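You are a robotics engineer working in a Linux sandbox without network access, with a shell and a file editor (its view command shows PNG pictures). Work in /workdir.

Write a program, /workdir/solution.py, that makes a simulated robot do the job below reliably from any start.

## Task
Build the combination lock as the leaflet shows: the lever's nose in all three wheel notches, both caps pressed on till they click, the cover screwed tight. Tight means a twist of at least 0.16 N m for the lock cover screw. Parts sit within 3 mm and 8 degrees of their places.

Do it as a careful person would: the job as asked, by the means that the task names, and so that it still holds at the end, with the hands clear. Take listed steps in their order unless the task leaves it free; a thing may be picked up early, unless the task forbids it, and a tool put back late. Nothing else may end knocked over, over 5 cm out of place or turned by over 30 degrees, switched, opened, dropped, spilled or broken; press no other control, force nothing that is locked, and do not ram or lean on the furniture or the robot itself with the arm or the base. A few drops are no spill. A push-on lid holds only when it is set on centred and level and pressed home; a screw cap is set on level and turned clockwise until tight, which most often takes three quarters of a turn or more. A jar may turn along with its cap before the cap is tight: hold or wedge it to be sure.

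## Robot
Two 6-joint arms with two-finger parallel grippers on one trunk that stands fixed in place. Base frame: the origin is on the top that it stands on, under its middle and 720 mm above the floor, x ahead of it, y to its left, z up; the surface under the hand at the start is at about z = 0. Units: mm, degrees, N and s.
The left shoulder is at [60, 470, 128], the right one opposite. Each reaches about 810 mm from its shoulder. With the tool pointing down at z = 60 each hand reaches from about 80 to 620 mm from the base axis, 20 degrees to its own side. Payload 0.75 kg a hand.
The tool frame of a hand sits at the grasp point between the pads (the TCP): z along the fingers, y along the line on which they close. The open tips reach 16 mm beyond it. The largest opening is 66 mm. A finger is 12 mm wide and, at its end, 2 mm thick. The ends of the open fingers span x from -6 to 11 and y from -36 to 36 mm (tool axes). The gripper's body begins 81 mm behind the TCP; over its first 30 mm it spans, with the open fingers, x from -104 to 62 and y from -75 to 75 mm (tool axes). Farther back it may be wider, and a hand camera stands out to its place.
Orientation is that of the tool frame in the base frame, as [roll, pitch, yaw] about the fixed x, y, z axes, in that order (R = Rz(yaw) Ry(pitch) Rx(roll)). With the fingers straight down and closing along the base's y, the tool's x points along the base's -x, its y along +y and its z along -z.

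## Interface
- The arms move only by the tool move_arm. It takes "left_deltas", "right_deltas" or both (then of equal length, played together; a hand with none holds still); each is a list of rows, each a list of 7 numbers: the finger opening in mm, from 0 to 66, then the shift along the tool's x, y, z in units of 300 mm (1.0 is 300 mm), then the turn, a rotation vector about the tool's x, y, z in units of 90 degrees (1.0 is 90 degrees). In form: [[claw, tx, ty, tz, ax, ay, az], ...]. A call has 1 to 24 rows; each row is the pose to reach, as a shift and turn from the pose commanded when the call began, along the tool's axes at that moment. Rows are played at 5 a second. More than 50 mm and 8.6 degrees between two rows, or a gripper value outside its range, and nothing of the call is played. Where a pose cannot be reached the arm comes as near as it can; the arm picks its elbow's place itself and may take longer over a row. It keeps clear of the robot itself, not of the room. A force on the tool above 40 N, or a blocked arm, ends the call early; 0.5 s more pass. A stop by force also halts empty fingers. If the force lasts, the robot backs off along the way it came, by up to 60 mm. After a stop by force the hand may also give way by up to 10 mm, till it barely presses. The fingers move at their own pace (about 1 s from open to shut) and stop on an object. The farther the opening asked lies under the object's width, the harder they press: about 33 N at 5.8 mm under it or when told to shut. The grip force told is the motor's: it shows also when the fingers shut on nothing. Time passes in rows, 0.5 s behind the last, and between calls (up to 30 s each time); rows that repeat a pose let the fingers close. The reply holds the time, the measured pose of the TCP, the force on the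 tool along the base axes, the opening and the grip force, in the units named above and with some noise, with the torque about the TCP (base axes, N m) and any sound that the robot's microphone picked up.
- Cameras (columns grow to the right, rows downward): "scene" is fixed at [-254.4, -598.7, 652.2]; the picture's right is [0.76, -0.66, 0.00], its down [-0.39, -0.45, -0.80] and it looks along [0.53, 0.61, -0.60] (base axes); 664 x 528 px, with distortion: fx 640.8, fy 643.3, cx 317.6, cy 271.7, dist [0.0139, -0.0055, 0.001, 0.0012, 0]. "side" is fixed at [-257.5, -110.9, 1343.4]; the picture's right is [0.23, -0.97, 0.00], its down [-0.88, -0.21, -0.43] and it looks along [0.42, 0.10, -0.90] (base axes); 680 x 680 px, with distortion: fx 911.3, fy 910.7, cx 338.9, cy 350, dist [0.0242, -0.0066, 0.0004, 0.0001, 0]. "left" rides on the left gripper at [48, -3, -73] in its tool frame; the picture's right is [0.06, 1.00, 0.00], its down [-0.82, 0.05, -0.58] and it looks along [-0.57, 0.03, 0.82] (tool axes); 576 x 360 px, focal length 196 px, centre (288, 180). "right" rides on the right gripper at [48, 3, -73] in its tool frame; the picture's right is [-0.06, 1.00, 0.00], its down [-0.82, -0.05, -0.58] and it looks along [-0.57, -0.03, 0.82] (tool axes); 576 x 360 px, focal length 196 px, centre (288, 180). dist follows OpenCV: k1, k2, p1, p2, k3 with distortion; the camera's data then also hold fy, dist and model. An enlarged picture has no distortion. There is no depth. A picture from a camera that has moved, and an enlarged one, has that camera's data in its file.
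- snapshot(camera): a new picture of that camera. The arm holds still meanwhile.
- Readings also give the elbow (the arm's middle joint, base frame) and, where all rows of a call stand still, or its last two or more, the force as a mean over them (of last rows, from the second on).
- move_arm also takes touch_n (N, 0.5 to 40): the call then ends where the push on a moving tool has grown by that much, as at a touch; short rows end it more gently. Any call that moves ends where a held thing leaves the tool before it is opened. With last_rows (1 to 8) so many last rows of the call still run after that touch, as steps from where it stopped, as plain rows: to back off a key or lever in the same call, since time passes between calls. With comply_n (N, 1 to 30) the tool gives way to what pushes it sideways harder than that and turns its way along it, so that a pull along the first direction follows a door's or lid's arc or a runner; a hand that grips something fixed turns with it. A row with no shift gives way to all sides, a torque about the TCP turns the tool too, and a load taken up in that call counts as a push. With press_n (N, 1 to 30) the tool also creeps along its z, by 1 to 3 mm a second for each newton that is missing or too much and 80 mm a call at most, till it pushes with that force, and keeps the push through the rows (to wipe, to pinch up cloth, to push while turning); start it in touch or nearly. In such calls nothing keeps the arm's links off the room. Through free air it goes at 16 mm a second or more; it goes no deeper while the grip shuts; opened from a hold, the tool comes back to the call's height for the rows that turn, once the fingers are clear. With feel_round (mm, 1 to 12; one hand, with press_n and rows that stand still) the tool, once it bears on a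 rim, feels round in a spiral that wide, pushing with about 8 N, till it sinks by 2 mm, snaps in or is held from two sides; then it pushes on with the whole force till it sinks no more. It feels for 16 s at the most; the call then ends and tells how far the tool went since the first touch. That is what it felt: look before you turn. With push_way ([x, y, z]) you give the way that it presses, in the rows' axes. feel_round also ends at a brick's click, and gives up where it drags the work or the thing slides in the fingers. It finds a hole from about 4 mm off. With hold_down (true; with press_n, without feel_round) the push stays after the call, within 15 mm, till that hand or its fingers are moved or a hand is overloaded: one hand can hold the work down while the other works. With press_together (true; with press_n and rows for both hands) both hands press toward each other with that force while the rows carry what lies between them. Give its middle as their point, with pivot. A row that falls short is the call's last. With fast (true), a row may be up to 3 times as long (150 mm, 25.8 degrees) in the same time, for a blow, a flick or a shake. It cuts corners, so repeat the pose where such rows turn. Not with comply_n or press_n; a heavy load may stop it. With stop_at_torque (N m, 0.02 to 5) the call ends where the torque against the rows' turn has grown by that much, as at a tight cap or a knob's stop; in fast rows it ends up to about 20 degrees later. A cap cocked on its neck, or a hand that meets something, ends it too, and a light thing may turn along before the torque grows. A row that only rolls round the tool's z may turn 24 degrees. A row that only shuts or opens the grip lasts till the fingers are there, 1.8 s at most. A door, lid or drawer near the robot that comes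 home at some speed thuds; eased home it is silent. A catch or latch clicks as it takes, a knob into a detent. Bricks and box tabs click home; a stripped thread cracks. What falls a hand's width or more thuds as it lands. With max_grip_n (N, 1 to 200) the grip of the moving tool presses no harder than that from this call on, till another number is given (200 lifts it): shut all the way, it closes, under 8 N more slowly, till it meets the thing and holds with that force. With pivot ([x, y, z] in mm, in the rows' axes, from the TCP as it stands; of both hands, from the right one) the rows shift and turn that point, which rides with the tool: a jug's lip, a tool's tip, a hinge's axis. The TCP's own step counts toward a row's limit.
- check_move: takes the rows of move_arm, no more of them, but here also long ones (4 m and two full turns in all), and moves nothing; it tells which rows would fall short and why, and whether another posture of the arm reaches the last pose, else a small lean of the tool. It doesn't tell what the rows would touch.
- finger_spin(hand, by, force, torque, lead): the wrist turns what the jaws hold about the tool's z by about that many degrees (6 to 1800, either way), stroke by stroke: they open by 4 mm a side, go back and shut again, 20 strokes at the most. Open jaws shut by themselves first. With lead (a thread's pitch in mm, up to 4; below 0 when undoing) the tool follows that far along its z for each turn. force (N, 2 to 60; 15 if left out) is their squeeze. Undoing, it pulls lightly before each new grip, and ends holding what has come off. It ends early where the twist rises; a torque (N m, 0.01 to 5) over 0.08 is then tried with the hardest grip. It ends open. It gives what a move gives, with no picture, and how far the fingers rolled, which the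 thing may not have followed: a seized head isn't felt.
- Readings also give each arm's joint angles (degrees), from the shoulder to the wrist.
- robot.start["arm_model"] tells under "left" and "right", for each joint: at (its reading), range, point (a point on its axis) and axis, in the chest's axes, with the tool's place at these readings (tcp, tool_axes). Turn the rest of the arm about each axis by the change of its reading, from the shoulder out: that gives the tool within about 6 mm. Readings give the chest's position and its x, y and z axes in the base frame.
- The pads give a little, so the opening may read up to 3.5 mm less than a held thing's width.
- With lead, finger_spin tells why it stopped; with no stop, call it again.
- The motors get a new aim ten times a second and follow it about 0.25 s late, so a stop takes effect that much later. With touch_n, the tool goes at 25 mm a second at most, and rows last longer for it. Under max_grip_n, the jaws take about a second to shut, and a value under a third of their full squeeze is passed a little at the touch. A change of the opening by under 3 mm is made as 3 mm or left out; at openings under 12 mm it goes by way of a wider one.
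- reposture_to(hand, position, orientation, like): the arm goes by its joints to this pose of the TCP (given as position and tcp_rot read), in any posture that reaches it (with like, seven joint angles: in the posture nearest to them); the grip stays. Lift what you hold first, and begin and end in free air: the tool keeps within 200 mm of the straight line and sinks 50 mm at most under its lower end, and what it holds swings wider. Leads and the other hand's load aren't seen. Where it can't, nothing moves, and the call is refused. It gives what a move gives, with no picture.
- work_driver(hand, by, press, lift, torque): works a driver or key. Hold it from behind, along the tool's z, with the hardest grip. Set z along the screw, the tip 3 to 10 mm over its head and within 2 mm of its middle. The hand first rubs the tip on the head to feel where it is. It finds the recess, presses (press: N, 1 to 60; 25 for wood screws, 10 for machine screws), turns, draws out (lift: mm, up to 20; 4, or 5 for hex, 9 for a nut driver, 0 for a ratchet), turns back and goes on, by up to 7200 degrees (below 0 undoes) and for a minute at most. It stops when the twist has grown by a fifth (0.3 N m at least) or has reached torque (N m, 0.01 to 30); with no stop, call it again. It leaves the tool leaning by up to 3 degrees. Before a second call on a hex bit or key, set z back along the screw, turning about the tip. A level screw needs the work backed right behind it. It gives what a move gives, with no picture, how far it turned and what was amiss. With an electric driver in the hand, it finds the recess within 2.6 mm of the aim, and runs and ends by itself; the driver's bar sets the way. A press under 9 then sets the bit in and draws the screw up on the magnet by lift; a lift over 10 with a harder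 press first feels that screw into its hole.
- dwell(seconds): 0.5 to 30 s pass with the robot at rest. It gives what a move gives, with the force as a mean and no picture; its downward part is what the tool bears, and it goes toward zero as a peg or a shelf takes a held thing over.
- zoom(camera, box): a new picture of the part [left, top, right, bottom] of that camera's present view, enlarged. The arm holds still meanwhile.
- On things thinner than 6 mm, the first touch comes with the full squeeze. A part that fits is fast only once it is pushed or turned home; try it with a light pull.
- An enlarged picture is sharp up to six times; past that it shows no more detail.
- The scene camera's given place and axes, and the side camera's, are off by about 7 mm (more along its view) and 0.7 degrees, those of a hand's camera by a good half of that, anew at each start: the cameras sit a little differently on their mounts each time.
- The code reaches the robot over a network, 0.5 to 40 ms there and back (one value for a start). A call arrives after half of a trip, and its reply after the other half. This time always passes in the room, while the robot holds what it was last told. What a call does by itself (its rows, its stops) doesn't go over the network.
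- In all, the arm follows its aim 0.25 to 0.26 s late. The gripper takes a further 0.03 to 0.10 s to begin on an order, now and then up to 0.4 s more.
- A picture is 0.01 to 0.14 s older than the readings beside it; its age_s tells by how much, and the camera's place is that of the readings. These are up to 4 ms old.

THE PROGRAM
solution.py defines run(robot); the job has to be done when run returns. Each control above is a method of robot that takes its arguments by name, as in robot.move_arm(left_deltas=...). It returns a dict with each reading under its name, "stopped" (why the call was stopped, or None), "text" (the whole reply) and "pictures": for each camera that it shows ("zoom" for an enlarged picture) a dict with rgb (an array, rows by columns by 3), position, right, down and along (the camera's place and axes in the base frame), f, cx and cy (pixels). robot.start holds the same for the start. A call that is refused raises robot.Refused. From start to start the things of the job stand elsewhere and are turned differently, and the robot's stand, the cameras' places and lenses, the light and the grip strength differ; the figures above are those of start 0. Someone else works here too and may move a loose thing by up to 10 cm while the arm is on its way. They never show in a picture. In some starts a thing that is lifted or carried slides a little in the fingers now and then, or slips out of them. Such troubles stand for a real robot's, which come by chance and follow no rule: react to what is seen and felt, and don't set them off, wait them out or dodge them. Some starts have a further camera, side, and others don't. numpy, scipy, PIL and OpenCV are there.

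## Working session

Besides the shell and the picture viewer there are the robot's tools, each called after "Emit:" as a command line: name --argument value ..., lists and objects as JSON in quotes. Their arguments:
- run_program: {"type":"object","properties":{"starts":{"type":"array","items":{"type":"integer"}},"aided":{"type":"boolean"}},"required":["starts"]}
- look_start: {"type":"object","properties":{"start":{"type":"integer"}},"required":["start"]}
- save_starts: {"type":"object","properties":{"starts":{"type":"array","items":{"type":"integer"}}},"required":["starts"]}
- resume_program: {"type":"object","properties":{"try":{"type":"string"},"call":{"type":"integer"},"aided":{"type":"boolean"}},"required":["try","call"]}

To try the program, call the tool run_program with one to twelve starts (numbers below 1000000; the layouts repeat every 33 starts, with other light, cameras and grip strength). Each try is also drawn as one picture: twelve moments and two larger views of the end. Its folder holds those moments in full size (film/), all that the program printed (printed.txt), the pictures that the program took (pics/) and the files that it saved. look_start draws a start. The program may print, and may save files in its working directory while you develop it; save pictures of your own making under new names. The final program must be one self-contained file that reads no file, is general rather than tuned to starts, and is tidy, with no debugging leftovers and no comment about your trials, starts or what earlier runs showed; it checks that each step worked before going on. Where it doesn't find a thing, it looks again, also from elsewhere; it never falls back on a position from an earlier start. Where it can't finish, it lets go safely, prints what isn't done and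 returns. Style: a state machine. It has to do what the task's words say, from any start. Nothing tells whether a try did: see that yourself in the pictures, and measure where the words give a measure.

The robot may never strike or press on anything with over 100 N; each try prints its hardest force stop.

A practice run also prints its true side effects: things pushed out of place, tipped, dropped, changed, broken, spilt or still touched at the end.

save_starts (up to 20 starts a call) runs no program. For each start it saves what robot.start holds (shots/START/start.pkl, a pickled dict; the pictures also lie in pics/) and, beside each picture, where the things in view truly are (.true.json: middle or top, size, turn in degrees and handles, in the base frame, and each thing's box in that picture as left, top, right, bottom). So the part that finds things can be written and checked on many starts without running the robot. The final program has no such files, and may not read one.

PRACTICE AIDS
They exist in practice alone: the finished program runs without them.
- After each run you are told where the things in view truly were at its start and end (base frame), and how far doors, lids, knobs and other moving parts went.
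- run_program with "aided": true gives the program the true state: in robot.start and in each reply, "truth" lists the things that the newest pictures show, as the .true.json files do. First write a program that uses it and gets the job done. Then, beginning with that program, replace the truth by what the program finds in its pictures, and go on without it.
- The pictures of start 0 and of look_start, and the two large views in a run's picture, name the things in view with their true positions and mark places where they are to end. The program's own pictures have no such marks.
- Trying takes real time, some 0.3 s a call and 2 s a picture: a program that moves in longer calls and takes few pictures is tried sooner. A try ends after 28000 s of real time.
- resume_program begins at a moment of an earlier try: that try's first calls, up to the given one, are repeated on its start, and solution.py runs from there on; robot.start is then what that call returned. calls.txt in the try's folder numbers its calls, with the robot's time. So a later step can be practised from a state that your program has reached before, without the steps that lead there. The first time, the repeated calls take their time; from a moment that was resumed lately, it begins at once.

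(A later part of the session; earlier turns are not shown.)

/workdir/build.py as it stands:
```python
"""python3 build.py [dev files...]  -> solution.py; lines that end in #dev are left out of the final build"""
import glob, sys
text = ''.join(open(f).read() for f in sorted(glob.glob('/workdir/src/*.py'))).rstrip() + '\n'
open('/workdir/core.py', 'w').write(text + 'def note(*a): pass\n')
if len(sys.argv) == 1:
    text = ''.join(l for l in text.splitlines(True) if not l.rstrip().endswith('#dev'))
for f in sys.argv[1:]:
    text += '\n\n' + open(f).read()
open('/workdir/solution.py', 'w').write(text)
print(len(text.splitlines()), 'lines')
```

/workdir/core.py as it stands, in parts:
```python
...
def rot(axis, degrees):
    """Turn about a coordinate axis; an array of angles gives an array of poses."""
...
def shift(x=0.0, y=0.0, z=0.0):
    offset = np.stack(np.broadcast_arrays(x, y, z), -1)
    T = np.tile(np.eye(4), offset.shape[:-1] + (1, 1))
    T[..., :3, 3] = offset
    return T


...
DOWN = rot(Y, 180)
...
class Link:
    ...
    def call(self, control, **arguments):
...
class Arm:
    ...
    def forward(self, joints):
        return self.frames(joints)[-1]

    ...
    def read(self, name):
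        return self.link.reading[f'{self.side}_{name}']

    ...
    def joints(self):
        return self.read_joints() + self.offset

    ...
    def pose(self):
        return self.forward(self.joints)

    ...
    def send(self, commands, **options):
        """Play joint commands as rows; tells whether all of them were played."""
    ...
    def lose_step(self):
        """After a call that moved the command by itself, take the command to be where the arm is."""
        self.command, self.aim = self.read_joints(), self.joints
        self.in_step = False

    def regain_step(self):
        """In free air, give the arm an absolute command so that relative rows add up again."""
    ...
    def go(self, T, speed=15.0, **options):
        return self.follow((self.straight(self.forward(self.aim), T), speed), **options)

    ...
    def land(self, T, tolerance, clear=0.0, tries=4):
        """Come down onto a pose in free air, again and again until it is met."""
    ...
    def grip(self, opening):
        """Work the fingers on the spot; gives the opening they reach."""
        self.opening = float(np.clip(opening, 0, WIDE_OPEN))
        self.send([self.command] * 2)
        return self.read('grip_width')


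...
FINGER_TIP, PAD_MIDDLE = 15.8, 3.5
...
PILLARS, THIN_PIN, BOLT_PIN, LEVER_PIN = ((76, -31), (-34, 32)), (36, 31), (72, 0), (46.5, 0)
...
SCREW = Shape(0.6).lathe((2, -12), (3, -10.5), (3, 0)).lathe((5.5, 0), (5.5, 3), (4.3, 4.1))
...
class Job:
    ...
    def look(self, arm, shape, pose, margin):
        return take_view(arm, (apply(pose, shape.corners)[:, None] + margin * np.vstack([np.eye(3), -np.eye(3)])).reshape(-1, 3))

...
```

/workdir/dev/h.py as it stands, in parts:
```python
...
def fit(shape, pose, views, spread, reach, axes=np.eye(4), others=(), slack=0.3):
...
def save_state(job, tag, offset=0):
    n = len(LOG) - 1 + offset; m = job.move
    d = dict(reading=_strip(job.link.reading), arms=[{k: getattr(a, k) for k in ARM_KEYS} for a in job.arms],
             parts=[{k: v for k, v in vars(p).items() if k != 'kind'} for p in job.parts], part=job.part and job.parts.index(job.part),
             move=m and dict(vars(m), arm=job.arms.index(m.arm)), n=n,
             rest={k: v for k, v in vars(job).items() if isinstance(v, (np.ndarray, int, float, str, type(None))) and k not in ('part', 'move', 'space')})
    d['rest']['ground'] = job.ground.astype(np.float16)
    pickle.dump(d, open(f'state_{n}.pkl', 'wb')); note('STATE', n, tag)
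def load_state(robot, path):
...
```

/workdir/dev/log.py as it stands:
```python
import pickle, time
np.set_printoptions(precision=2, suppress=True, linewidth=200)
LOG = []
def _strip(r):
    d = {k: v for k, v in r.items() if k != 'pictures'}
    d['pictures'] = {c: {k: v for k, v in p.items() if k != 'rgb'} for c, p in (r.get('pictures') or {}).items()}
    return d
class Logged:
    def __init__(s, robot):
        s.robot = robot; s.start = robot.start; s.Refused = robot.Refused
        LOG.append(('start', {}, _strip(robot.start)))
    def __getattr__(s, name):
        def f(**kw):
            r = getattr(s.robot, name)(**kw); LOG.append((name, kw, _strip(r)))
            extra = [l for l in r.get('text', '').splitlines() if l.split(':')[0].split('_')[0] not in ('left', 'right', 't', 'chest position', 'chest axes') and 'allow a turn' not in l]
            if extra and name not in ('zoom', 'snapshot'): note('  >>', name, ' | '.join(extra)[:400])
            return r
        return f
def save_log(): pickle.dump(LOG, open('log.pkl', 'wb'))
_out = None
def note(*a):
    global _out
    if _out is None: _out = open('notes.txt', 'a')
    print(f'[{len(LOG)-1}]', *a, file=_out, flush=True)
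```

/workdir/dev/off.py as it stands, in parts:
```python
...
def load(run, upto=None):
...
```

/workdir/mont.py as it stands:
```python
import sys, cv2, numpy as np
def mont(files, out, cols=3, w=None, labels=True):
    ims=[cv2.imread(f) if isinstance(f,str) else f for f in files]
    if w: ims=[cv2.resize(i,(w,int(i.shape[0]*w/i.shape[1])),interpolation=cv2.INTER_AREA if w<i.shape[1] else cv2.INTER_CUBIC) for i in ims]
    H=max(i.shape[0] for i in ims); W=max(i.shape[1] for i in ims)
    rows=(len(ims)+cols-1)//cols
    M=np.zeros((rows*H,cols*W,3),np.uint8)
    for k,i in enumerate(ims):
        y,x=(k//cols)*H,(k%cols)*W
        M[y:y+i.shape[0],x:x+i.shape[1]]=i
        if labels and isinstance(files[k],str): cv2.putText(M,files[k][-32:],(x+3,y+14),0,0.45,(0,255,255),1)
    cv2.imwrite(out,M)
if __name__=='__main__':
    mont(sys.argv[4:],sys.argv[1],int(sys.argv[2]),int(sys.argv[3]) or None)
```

Emit:
resume_program --try "runs/019_start0" --call 437

```text
start 0: the program ran to its end; ended at 917 s after 12 calls; force stops 0; side effects: sl cover is still touched; picture: runs/020_start0/film.png
truly, at the start (base frame, mm): brass lock wheel middle [409.0, 357.0, 21.0], turned -58.0 degrees; wheel spacer middle [490.0, 366.0, 20.0], turned -93.0 degrees; steel lock wheel middle [320.0, 271.0, 21.0], turned -153.0 degrees; wheel spacer middle [487.0, 308.0, 20.0], turned -93.0 degrees; copper lock wheel middle [324.0, 361.0, 21.0], turned -23.0 degrees; wheel spacer middle [484.0, 250.0, 20.0], turned -93.0 degrees; drive disc middle [405.0, 267.0, 21.0], turned -93.0 degrees; lock bolt middle [150.0, -320.0, 18.0], turned -67.0 degrees; lock lever middle [143.0, 115.0, 12.0], turned -61.0 degrees; relock spring middle [377.0, -324.0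, 8.0], turned -1.0 degrees; relock plunger middle [394.0, -52.0, 11.0], turned 170.0 degrees; lock cover middle [437.0, 51.0, 39.0], turned 79.0 degrees; post cap middle [161.0, 56.0, 6.0], turned 44.0 degrees; lever cap middle [167.0, -217.0, 6.0], turned -114.0 degrees; lock cover screw middle [192.0, -88.0, 4.0], turned 26.0 degrees; lock cover screw middle [98.0, -219.0, 4.0], turned -57.0 degrees
truly, at the end (base frame, mm): lock bolt middle [278.0, 5.0, 47.0], turned -90.0 degrees; lock cover middle [279.0, 50.0, 62.0], turned -90.0 degrees; lock cover screw middle [247.0, -4.0, 86.0], turned -133.0 degrees; lock cover screw middle [98.0, -219.0, 4.0], turned -57.0 degrees; lock plate middle [278.0, 50.0, 41.0], turned -90.0 degrees; lock parts board middle [295.0, -175.0, 9.0], turned -90.0 degrees; wheel board middle [394.0, 315.0, 13.0], turned -93.0 degrees; red cross-head screwdriver middle [442.0, -175.0, 15.0], turned -87.0 degrees; green heat filter middle [295.0, -353.0, 37.0], turned -90.0 degrees; lock leaflet middle [634.0, 50.0, 133.0], turned -90.0 degrees; lamp mirror middle [295.0, -384.0, 37.0], turned -90.0 degrees; colour slide middle [295.0, -415.0, 37.0], turned -90.0 degrees; lens rack middle [295.0, -415.0, 13.0], turned -90.0 degrees
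```

```bash
cd /workdir && cat runs/020_start0/notes.txt | cut -c1-700; python3 mont.py pics/m1.png 3 560 runs/020_start0/ov001.jpg $(ls runs/020_start0/pics/*.png | tail -2)
```

```text
[0] [0.1 0.1 0.  0.  0.  0.  0.  0.  0.  0.  0.  0.  0.  0.1 0.1 0.1 0.1 0.2 0.2 0.2 0.3 0.3 0.7 1.5 inf inf 2.2 1.1 0.5 0.3 0.3 0.2 0.2 0.2 0.1 0.1] [  68.   58.   48.   38.   28.   18.    8.   -2.  -12.  -22.  -32.  -42.  -52.  -62.  -72.  -82.  -92. -102. -112. -122. -132. -142. -152. -162. -172.  178.  168.  158.  148.  138.  128.  118.  108.
   98.   88.   78.]
[2]   land [-0.75 -0.03  1.33] [ 0.06 -0.15  0.    0.05  0.09 -0.13]
[3]   fit 1 SCREW [ 0.89  0.9  -0.11  0.18 -0.03 -0.  ] score 0.64 n 151
[4]   land [ 0.55 -0.12  1.12] [-0.   -0.14  0.03 -0.16 -0.05 -0.02]
[5]   land [-1.55  0.17 -1.26] [ 0.08  0.07  0.13  0.24 -0.05  0.3 ]
[6]   land [-0.14  0.08  0.54] [-0.04 -0.06 -0.    0.14  0.01 -0.  ]
[6] STATE 443 ready
[7]   >> finger_spin fingers rolled: 232.0 | strokes: 6
[7] ['chest axes: [[1.0, 0.0, 0.0], [0.0, 1.0, 0.0], [0.0, 0.0, 1.0]]', 'fingers rolled: 232.0', 'strokes: 6'] z [-4.64  2.79 -4.9 ] [ 68.19  32.6   66.69   1.47  81.69 173.94] 65.8 [-0.9, 6.6, 5.8] [-0.11, -0.04, 0.02] 820.2
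[8] STATE 445 spun
[9]   >> finger_spin fingers rolled: 3.0 | strokes: 3 | stopped: the arm has no room for the strokes
[9] ['fingers rolled: 3.0', 'strokes: 3', 'stopped: the arm has no room for the strokes'] z [ 1.29  0.82 -2.9 ] [ 67.45  32.69  66.15   1.56  82.25 173.88] 9.8 [0.8, 3.7, 0.5] [-0.14, -0.01, 0.12] 854.1
[10] STATE 447 spun
[11]   >> finger_spin fingers rolled: 25.0 | strokes: 2
[11] ['chest axes: [[1.0, 0.0, 0.0], [0.0, 1.0, 0.0], [0.0, 0.0, 1.0]]', 'fingers rolled: 25.0', 'strokes: 2'] z [ 1.39  0.52 -4.67] [ 67.25  32.83  66.26   2.    82.17 171.53] 66.0 [-0.3, -1.9, 3.1] [-0.06, 0.03, 0.1] 917.4
[12] STATE 449 spun
```

View /workdir/pics/m1.png

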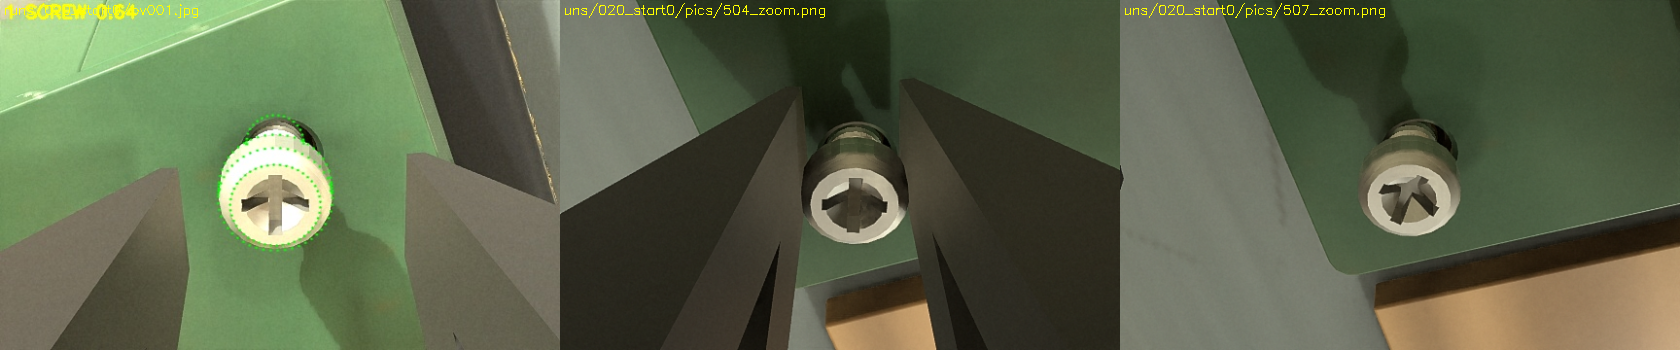

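```bash
cd /workdir && cat > dev/e9.py <<'EOF'
def run(robot):
    job, n = load_state(robot, '020_start0/state_443.pkl'); arm = job.move.arm; part = job.part
    T = arm.forward(arm.aim); P0 = T[:3, 3].copy(); pose = job.base @ shift(*PILLARS[0], 90.5)
    def roll(to, step=20, **kw):
        k = int(abs(to - arm.aim[5]) / step) + 1; d = np.linspace(0, to - arm.aim[5], k + 1)[1:]
        c = arm.command + d[:, None] * np.eye(6)[5]; arm.aim[5] = to
        return arm.send(list(c), **kw)
    for stroke in range(10):
        arm.grip(20); roll(-150)
        z = max(-0.83 * stroke, -5.0)
        Tn = arm.forward(arm.aim); Tn[:3, 3] = P0 + (0, 0, z); arm.go(Tn, 2)
        e0 = arm.pose[:3, 3] - P0
        v = job.look(arm, SCREW, pose, 10); f = fit(SCREW, shift(z=z) @ pose, [v], (.1, .1, 3, .1, .1, .1), 2.5)
        w = arm.grip(0); tq = []
        for to in (-140, -50, 50, 150):
            roll(to); tq.append((arm.read('torque')[2], round(arm.joints[5] - to, 2)))
        note('stroke', stroke, e0, w, arm.read('grip_force'), tq, arm.pose[:3, 3] - P0, arm.read('wrist_force'))
        save_state(job, 'spun', n)
    arm.grip(20); arm.go(shift(z=30) @ arm.forward(arm.aim), 8); job.look(arm, SCREW, pose, 14)
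    save_log()
EOF
python3 build.py dev/log.py dev/known.py dev/h.py dev/e9.py
```

```text
1334 lines
```

Emit:
resume_program --try "runs/020_start0" --call 443

```text
start 0: the program ran to its end; ended at 869 s after 93 calls; force stops 0; side effects: none; picture: runs/021_start0/film.png
truly, at the start (base frame, mm): brass lock wheel middle [409.0, 357.0, 21.0], turned -58.0 degrees; wheel spacer middle [490.0, 366.0, 20.0], turned -93.0 degrees; steel lock wheel middle [320.0, 271.0, 21.0], turned -153.0 degrees; wheel spacer middle [487.0, 308.0, 20.0], turned -93.0 degrees; copper lock wheel middle [324.0, 361.0, 21.0], turned -23.0 degrees; wheel spacer middle [484.0, 250.0, 20.0], turned -93.0 degrees; drive disc middle [405.0, 267.0, 21.0], turned -93.0 degrees; lock bolt middle [150.0, -320.0, 18.0], turned -67.0 degrees; lock lever middle [143.0, 115.0, 12.0], turned -61.0 degrees; relock spring middle [377.0, -324.0, 8.0], turned -1.0 degrees; relock plunger middle [394.0, -52.0, 11.0], turned 170.0 degrees; lock cover middle [437.0, 51.0, 39.0], turned 79.0 degrees; post cap middle [161.0, 56.0, 6.0], turned 44.0 degrees; lever cap middle [167.0, -217.0, 6.0], turned -114.0 degrees; lock cover screw middle [192.0, -88.0, 4.0], turned 26.0 degrees; lock cover screw middle [98.0, -219.0, 4.0], turned -57.0 degrees
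truly, at the end (base frame, mm): lock bolt middle [278.0, 5.0, 47.0], turned -90.0 degrees; lock cover middle [277.0, 49.0, 62.0], turned -90.0 degrees; lock cover screw middle [247.0, -4.0, 81.0], turned 95.0 degrees; lock cover screw middle [98.0, -219.0, 4.0], turned -57.0 degrees; lock plate middle [278.0, 50.0, 41.0], turned -90.0 degrees; lock parts board middle [295.0, -175.0, 9.0], turned -90.0 degrees; wheel board middle [394.0, 315.0, 13.0], turned -93.0 degrees; red cross-head screwdriver middle [442.0, -175.0, 15.0], turned -87.0 degrees; green heat filter middle [295.0, -353.0, 37.0], turned -90.0 degrees; lock leaflet middle [634.0, 50.0, 133.0], turned -90.0 degrees; lamp mirror middle [295.0, -384.0, 37.0], turned -90.0 degrees; colour slide middle [295.0, -415.0, 37.0], turned -90.0 degrees; lens rack middle [295.0, -415.0, 13.0], turned -90.0 degrees
```

```bash
cd /workdir && grep -v STATE runs/021_start0/notes.txt | cut -c1-220; python3 mont.py pics/m1.png 4 420 runs/021_start0/ov0{02,04,06,07,08,09,10}.jpg $(ls runs/021_start0/pics/*.png | tail -1)
```

```text
[4]   fit 1 SCREW [-0.06  0.06 -0.97 -0.01 -0.01 -0.  ] score 0.41 n 155
[9] stroke 0 [-0.77 -1.76 -3.88] 9.6 33.2 [(0.06, np.float64(-0.49)), (0.14, np.float64(-0.73)), (0.16, np.float64(-0.59)), (0.15, np.float64(-0.72))] [ 0.73 -2.05 -4.29] [1.4, 4.0, 0.6]
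[13]   fit 2 SCREW [-0.1   0.13 -1.02 -0.02 -0.01 -0.  ] score 0.42 n 156
[18] stroke 1 [ 1.45 -0.46 -3.78] 9.6 33.1 [(0.12, np.float64(-0.65)), (0.02, np.float64(-0.42)), (0.1, np.float64(-0.57)), (0.11, np.float64(-0.46))] [ 0.04  0.13 -4.48] [0.4, -0.7, -0.8]
[22]   fit 3 SCREW [-0.06  0.07 -1.49 -0.01 -0.01 -0.  ] score 0.39 n 155
[27] stroke 2 [-0.97 -1.87 -5.37] 9.6 32.8 [(0.15, np.float64(-0.63)), (0.15, np.float64(-0.52)), (0.17, np.float64(-0.46)), (0.17, np.float64(-0.72))] [ 0.33 -1.97 -5.67] [-0.6, -1.1, 0.6]
[31]   fit 4 SCREW [-0.01  0.   -1.29 -0.   -0.   -0.  ] score 0.41 n 156
[36] stroke 3 [ 0.63 -2.17 -5.67] 9.6 32.6 [(0.08, np.float64(-0.74)), (0.11, np.float64(-0.78)), (0.2, np.float64(-0.75)), (0.13, np.float64(-0.67))] [ 0.34 -0.88 -5.57] [-0.2, -0.7, 0.6]
[40]   fit 5 SCREW [-0.06  0.08 -1.68 -0.01 -0.01 -0.  ] score 0.40 n 155
[45] stroke 4 [ 0.23 -1.87 -5.48] 9.6 32.9 [(0.11, np.float64(-0.39)), (0.17, np.float64(-0.47)), (0.15, np.float64(-0.73)), (0.13, np.float64(-0.73))] [ 0.34 -0.97 -5.57] [0.8, 1.7, 2.6]
[49]   fit 6 SCREW [ 0.01  0.   -1.44  0.   -0.01 -0.  ] score 0.42 n 156
[54] stroke 5 [ 1.33 -2.17 -5.58] 9.6 32.6 [(0.13, np.float64(-0.77)), (0.16, np.float64(-0.76)), (0.11, np.float64(-0.62)), (0.15, np.float64(-0.77))] [ 0.24 -0.48 -5.57] [-0.2, -0.5, 0.6]
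[58]   fit 7 SCREW [-0.   -0.01 -0.99 -0.01  0.    0.  ] score 0.41 n 155
[63] stroke 6 [ 0.74 -0.88 -5.58] 9.6 32.5 [(0.14, np.float64(-0.55)), (0.12, np.float64(-0.73)), (0.18, np.float64(-0.91)), (0.1, np.float64(-0.74))] [ 0.24 -0.38 -5.57] [0.5, 0.0, 0.8]
[67]   fit 8 SCREW [-0.   -0.01 -2.04  0.   -0.   -0.  ] score 0.41 n 153
[72] stroke 7 [-0.88 -1.77 -4.78] 9.4 33.0 [(0.12, np.float64(-0.32)), (0.09, np.float64(-0.46)), (0.19, np.float64(-0.76)), (0.16, np.float64(-0.81))] [-0.05  0.33 -4.67] [-1.6, -5.0, 0.7]
[76]   fit 9 SCREW [ 0.02 -0.02 -3.03  0.    0.    0.  ] score 0.41 n 155
[79]   >> move_arm stopped in row 5 (right hand): the held thing left the tool; the commanded pose is now the measured one
[81] stroke 8 [ 0.24 -0.07 -4.68] 9.1 25.1 [(0.16, np.float64(-0.3)), (-0.03, np.float64(-0.36)), (0.05, np.float64(-0.41)), (0.21, np.float64(-0.91))] [ -1.65 -13.54  -4.5 ] [-6.4, -11.4, 9.0]
[85]   fit 10 SCREW [-0.19  0.24 -2.69 -0.03 -0.02 -0.  ] score 0.56 n 151
[90] stroke 9 [1.06 1.9  7.07] 0.0 25.5 [(0.07, np.float64(-0.17)), (0.1, np.float64(-0.11)), (0.07, np.float64(-0.32)), (0.09, np.float64(-0.13))] [-0.03  4.01  7.09] [-0.3, -3.5, 1.1]
```

View /workdir/pics/m1.png

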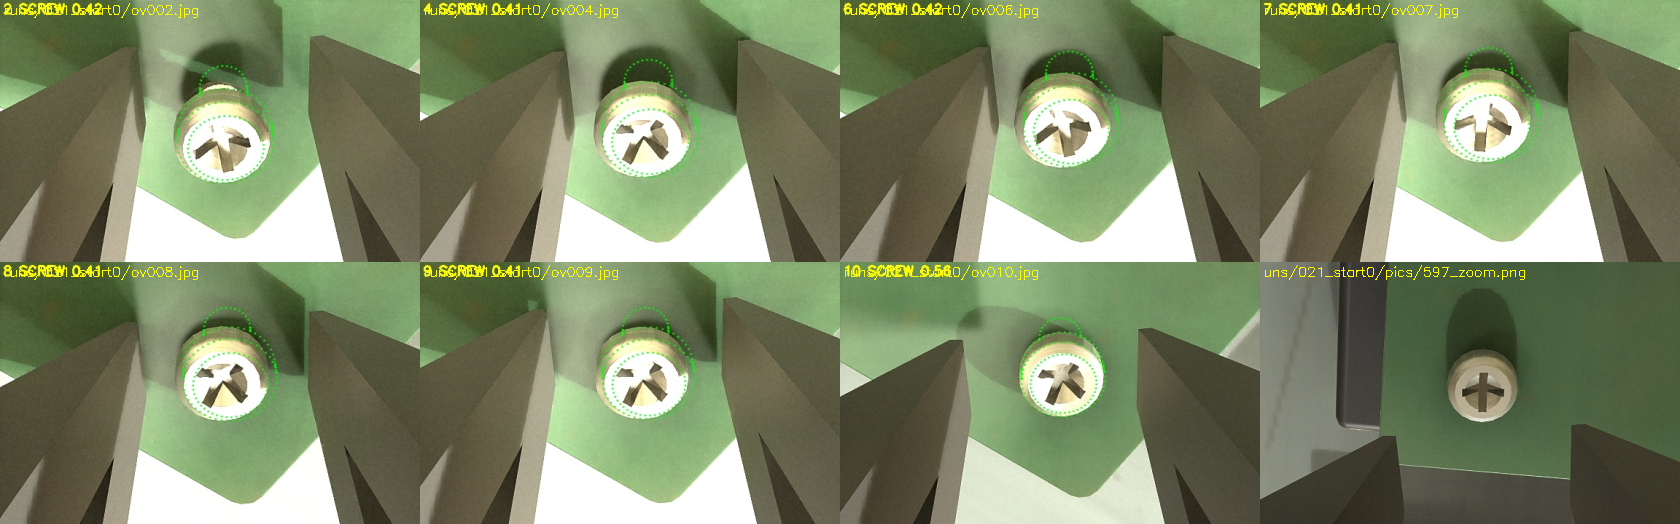

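```bash
cd /workdir
grep STATE runs/021_start0/notes.txt | tail -4
cat > dev/e9.py <<'EOF'
def run(robot):
    job, n = load_state(robot, '021_start0/state_515.pkl'); arm = job.move.arm; part = job.part
    pose = job.base @ shift(*PILLARS[0], 85)
    arm.grip(20); arm.go(shift(z=25) @ arm.forward(arm.aim), 8)
    for x in (3.5, 1.5):
        T = shift(*pose[:3, 3]) @ rot(Z, 70) @ DOWN @ shift(-x, 0, -FINGER_TIP)
        for thr in (0.06, 0.10, 0.14, 0.18, 0.24):
            if not arm.in_step: arm.regain_step()
            arm.opening = 20
            arm.land(shift(z=12) @ T, 1.0, tries=1)
            v = job.look(arm, SCREW, pose, 10); f = fit(SCREW, pose, [v], (2, 2, .3, .1, .1, .1), 2.5, others=[job.parts[13].placed])
            pose = f.pose; T = shift(*pose[:3, 3]) @ rot(Z, 70) @ DOWN @ shift(-x, 0, -FINGER_TIP)
            arm.land(shift(z=2) @ T, 0.7, 4); arm.go(shift(z=-2) @ T, 2); e = arm.pose[:3, 3] - T[:3, 3]
            w = arm.grip(0)
            rows = [[0, 0, 0, 0, 0, 0, a / 90] for a in np.arange(2, 41, 2.)]
            j0 = arm.joints[5]
            r = job.link.call('move_arm', right_deltas=rows, pivot=[x, 0, 0], stop_at_torque=thr)
            note('x', x, 'thr', thr, e, w, 'turned', round(arm.joints[5] - j0, 1), arm.read('torque'), arm.read('grip_width'))
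            arm.lose_step(); arm.grip(20); arm.go(shift(z=30) @ arm.pose, 8)
    save_log()
EOF
python3 build.py dev/log.py dev/known.py dev/h.py dev/e9.py
```

```text
[63] STATE 506 spun
[72] STATE 515 spun
[81] STATE 524 spun
[90] STATE 533 spun
1334 lines
```

Emit:
resume_program --try "runs/021_start0" --call 515

```text
start 0: the program ran to its end; ended at 1049 s after 110 calls; force stops 0; side effects: none; picture: runs/022_start0/film.png
truly, at the start (base frame, mm): brass lock wheel middle [409.0, 357.0, 21.0], turned -58.0 degrees; wheel spacer middle [490.0, 366.0, 20.0], turned -93.0 degrees; steel lock wheel middle [320.0, 271.0, 21.0], turned -153.0 degrees; wheel spacer middle [487.0, 308.0, 20.0], turned -93.0 degrees; copper lock wheel middle [324.0, 361.0, 21.0], turned -23.0 degrees; wheel spacer middle [484.0, 250.0, 20.0], turned -93.0 degrees; drive disc middle [405.0, 267.0, 21.0], turned -93.0 degrees; lock bolt middle [150.0, -320.0, 18.0], turned -67.0 degrees; lock lever middle [143.0, 115.0, 12.0], turned -61.0 degrees; relock spring middle [377.0, -324.0, 8.0], turned -1.0 degrees; relock plunger middle [394.0, -52.0, 11.0], turned 170.0 degrees; lock cover middle [437.0, 51.0, 39.0], turned 79.0 degrees; post cap middle [161.0, 56.0, 6.0], turned 44.0 degrees; lever cap middle [167.0, -217.0, 6.0], turned -114.0 degrees; lock cover screw middle [192.0, -88.0, 4.0], turned 26.0 degrees; lock cover screw middle [98.0, -219.0, 4.0], turned -57.0 degrees
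truly, at the end (base frame, mm): lock bolt middle [278.0, 5.0, 47.0], turned -90.0 degrees; lock cover middle [277.0, 49.0, 62.0], turned -90.0 degrees; lock cover screw middle [247.0, -4.0, 81.0], turned 87.0 degrees; lock cover screw middle [98.0, -219.0, 4.0], turned -57.0 degrees; lock plate middle [278.0, 50.0, 41.0], turned -90.0 degrees; lock parts board middle [295.0, -175.0, 9.0], turned -90.0 degrees; wheel board middle [394.0, 315.0, 13.0], turned -93.0 degrees; red cross-head screwdriver middle [442.0, -175.0, 15.0], turned -87.0 degrees; green heat filter middle [295.0, -353.0, 37.0], turned -90.0 degrees; lock leaflet middle [634.0, 50.0, 133.0], turned -90.0 degrees; lamp mirror middle [295.0, -384.0, 37.0], turned -90.0 degrees; colour slide middle [295.0, -415.0, 37.0], turned -90.0 degrees; lens rack middle [295.0, -415.0, 13.0], turned -90.0 degrees
```

```bash
cd /workdir && grep -v -e STATE -e ' land ' runs/022_start0/notes.txt | cut -c1-220; python3 mont.py pics/m1.png 5 330 runs/022_start0/ov0*.jpg
```

```text
[5]   fit 1 SCREW [ 0.84  1.3  -0.09 -0.    0.    0.  ] score 0.70 n 130
[12]   >> move_arm stopped in row 3 (right hand): the torque grew by the amount asked; the commanded pose is now the measured one
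[12] x 3.5 thr 0.06 [1.13 0.02 0.11] 9.4 turned 1.9 [-0.04, -0.05, -0.18] 9.4
[17]   fit 2 SCREW [ 0.03 -0.37 -0.11 -0.    0.    0.  ] score 0.66 n 104
[21]   >> move_arm stopped in row 4 (right hand): the torque grew by the amount asked; the commanded pose is now the measured one
[21] x 3.5 thr 0.1 [ 0.09 -0.12  0.31] 9.4 turned 5.3 [0.05, -0.01, -0.18] 9.4
[26]   fit 3 SCREW [ 0.    0.19 -0.09 -0.    0.    0.  ] score 0.69 n 104
[33] x 3.5 thr 0.14 [ 0.59 -0.41  0.2 ] 9.4 turned 38.8 [-0.14, 0.05, 0.2] 9.6
[38]   fit 4 SCREW [ 0.25  0.14 -0.1  -0.    0.    0.  ] score 0.68 n 104
[42] x 3.5 thr 0.18 [-0.57 -1.44  0.13] 9.4 turned 39.1 [-0.3, 0.09, 0.14] 9.6
[47]   fit 5 SCREW [-0.29 -0.13 -0.11 -0.    0.    0.  ] score 0.69 n 102
[54] x 3.5 thr 0.24 [ 0.22 -0.72  0.42] 9.6 turned 39.0 [0.05, -0.1, 0.13] 9.6
[59]   fit 6 SCREW [ 0.35  0.25 -0.08 -0.    0.    0.  ] score 0.68 n 102
[64]   >> move_arm stopped in row 3 (right hand): the torque grew by the amount asked; the commanded pose is now the measured one
[64] x 1.5 thr 0.06 [-0.65  0.    0.53] 9.6 turned 2.6 [-0.03, 0.01, -0.14] 9.4
[69]   fit 7 SCREW [-0.28 -0.22 -0.1  -0.    0.    0.  ] score 0.68 n 102
[76]   >> move_arm stopped in row 5 (right hand): the torque grew by the amount asked; the commanded pose is now the measured one
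[76] x 1.5 thr 0.1 [ 0.23 -0.18  0.61] 9.6 turned 8.0 [0.02, 0.09, -0.12] 9.4
[81]   fit 8 SCREW [ 0.24 -0.01 -0.08 -0.    0.    0.  ] score 0.67 n 102
[87] x 1.5 thr 0.14 [-0.41 -0.06  0.69] 9.6 turned 39.2 [0.14, 0.02, 0.19] 9.6
[92]   fit 9 SCREW [ 0.01  0.13 -0.08 -0.    0.    0.  ] score 0.68 n 102
[99] x 1.5 thr 0.18 [-0.01  0.1   0.68] 9.6 turned 39.3 [0.01, 0.07, 0.17] 9.6
[104]   fit 10 SCREW [-0.19  0.12 -0.07 -0.    0.    0.  ] score 0.69 n 102
[108] x 1.5 thr 0.24 [-0.02 -0.1   0.75] 9.6 turned 39.3 [0.02, 0.1, 0.17] 9.6
```

View /workdir/pics/m1.png

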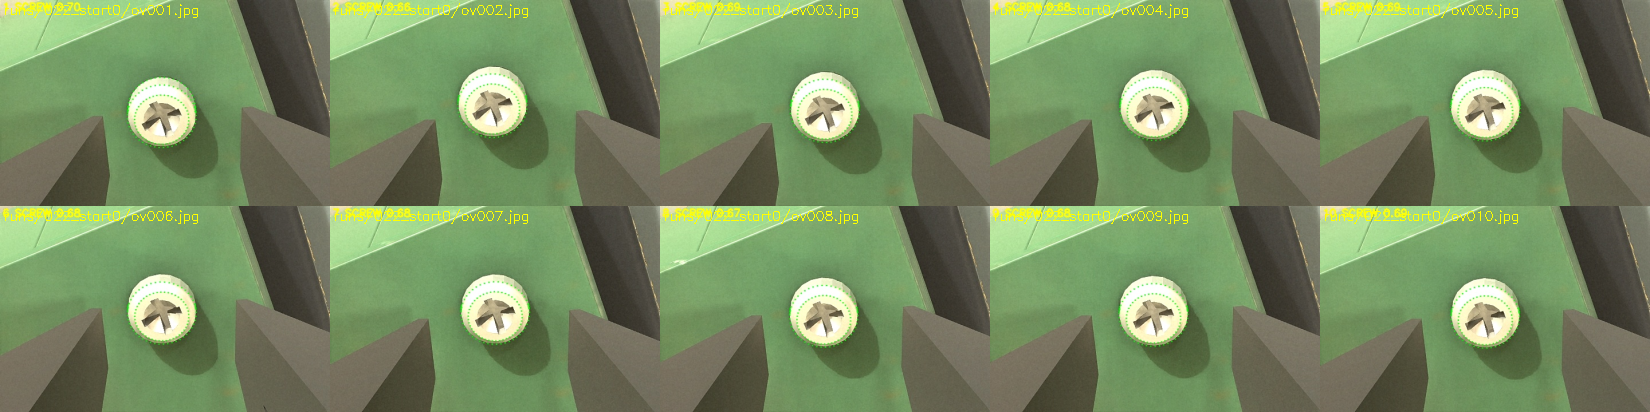

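```bash
cd /workdir
python3 - <<'EOF'
import json,glob
for s in range(23):
    T={}
    for f in glob.glob(f'shots/{s}/pics/*.true.json'):
        d=json.load(open(f)); 
        for t in (d['things'] if isinstance(d,dict) and 'things' in d else d if isinstance(d,list) else next(v for v in d.values() if isinstance(v,list))): T[t['name']]=t
    if s==0: print(list(T))
    g=lambda n:(T[n]['centre'],T[n]['yaw']) if n in T else None
    print(s,g('lock plate'),g('red cross-head screwdriver'))
EOF
python3 - <<'EOF'
import pickle,glob
for r in sorted(glob.glob('/workdir/runs/008_start*')):
    L=pickle.load(open(r+'/log.pkl','rb')); T={}
    for n,k,x in L:
        for t in x.get('truth') or []: T.setdefault(t['name'],t)
    if r.endswith('t0'): print([(k,t['size']) for k,t in T.items()][13:])
    print(r[-7:],[(T[n]['centre'],T[n]['yaw']) for n in T if 'plate' in n or 'driver' in n])
EOF
```

```text
['brass lock wheel', 'wheel spacer', 'steel lock wheel', 'copper lock wheel', 'drive disc', 'lock bolt', 'lock lever', 'relock spring', 'relock plunger', 'lock cover', 'post cap', 'lever cap', 'lock cover screw']
0 None None
1 None None
2 None None
3 None None
4 None None
5 None None
6 None None
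7 None None
8 None None
9 None None
10 None None
11 None None
12 None None
13 None None
14 None None
15 None None
16 None None
17 None None
18 None None
19 None None
20 None None
21 None None
22 None None
[]
_start0 []
_start1 []
start11 []
start13 []
start16 []
start19 []
start20 []
start22 []
_start3 []
_start7 []
_start8 []
_start9 []
```

```bash
cd /workdir && wc -l src/*.py dev/*.py && cat build.py
```

```text
   25 src/00_head.py
   67 src/10_geometry.py
  191 src/20_arm.py
  173 src/30_camera.py
  222 src/40_shape.py
  134 src/50_parts.py
  181 src/60_space.py
  238 src/80_job.py
   65 dev/e5.py
   24 dev/e6.py
    8 dev/e7.py
    8 dev/e8.py
   20 dev/e9.py
   24 dev/fake.py
   50 dev/h.py
    1 dev/known.py
   24 dev/log.py
    2 dev/mk.py
  106 dev/off.py
   19 dev/prep.py
 1582 total
"""python3 build.py [dev files...]  -> solution.py; lines that end in #dev are left out of the final build"""
import glob, sys
text = ''.join(open(f).read() for f in sorted(glob.glob('/workdir/src/*.py'))).rstrip() + '\n'
open('/workdir/core.py', 'w').write(text + 'def note(*a): pass\n')
if len(sys.argv) == 1:
    text = ''.join(l for l in text.splitlines(True) if not l.rstrip().endswith('#dev'))
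for f in sys.argv[1:]:
    text += '\n\n' + open(f).read()
open('/workdir/solution.py', 'w').write(text)
print(len(text.splitlines()), 'lines')
```

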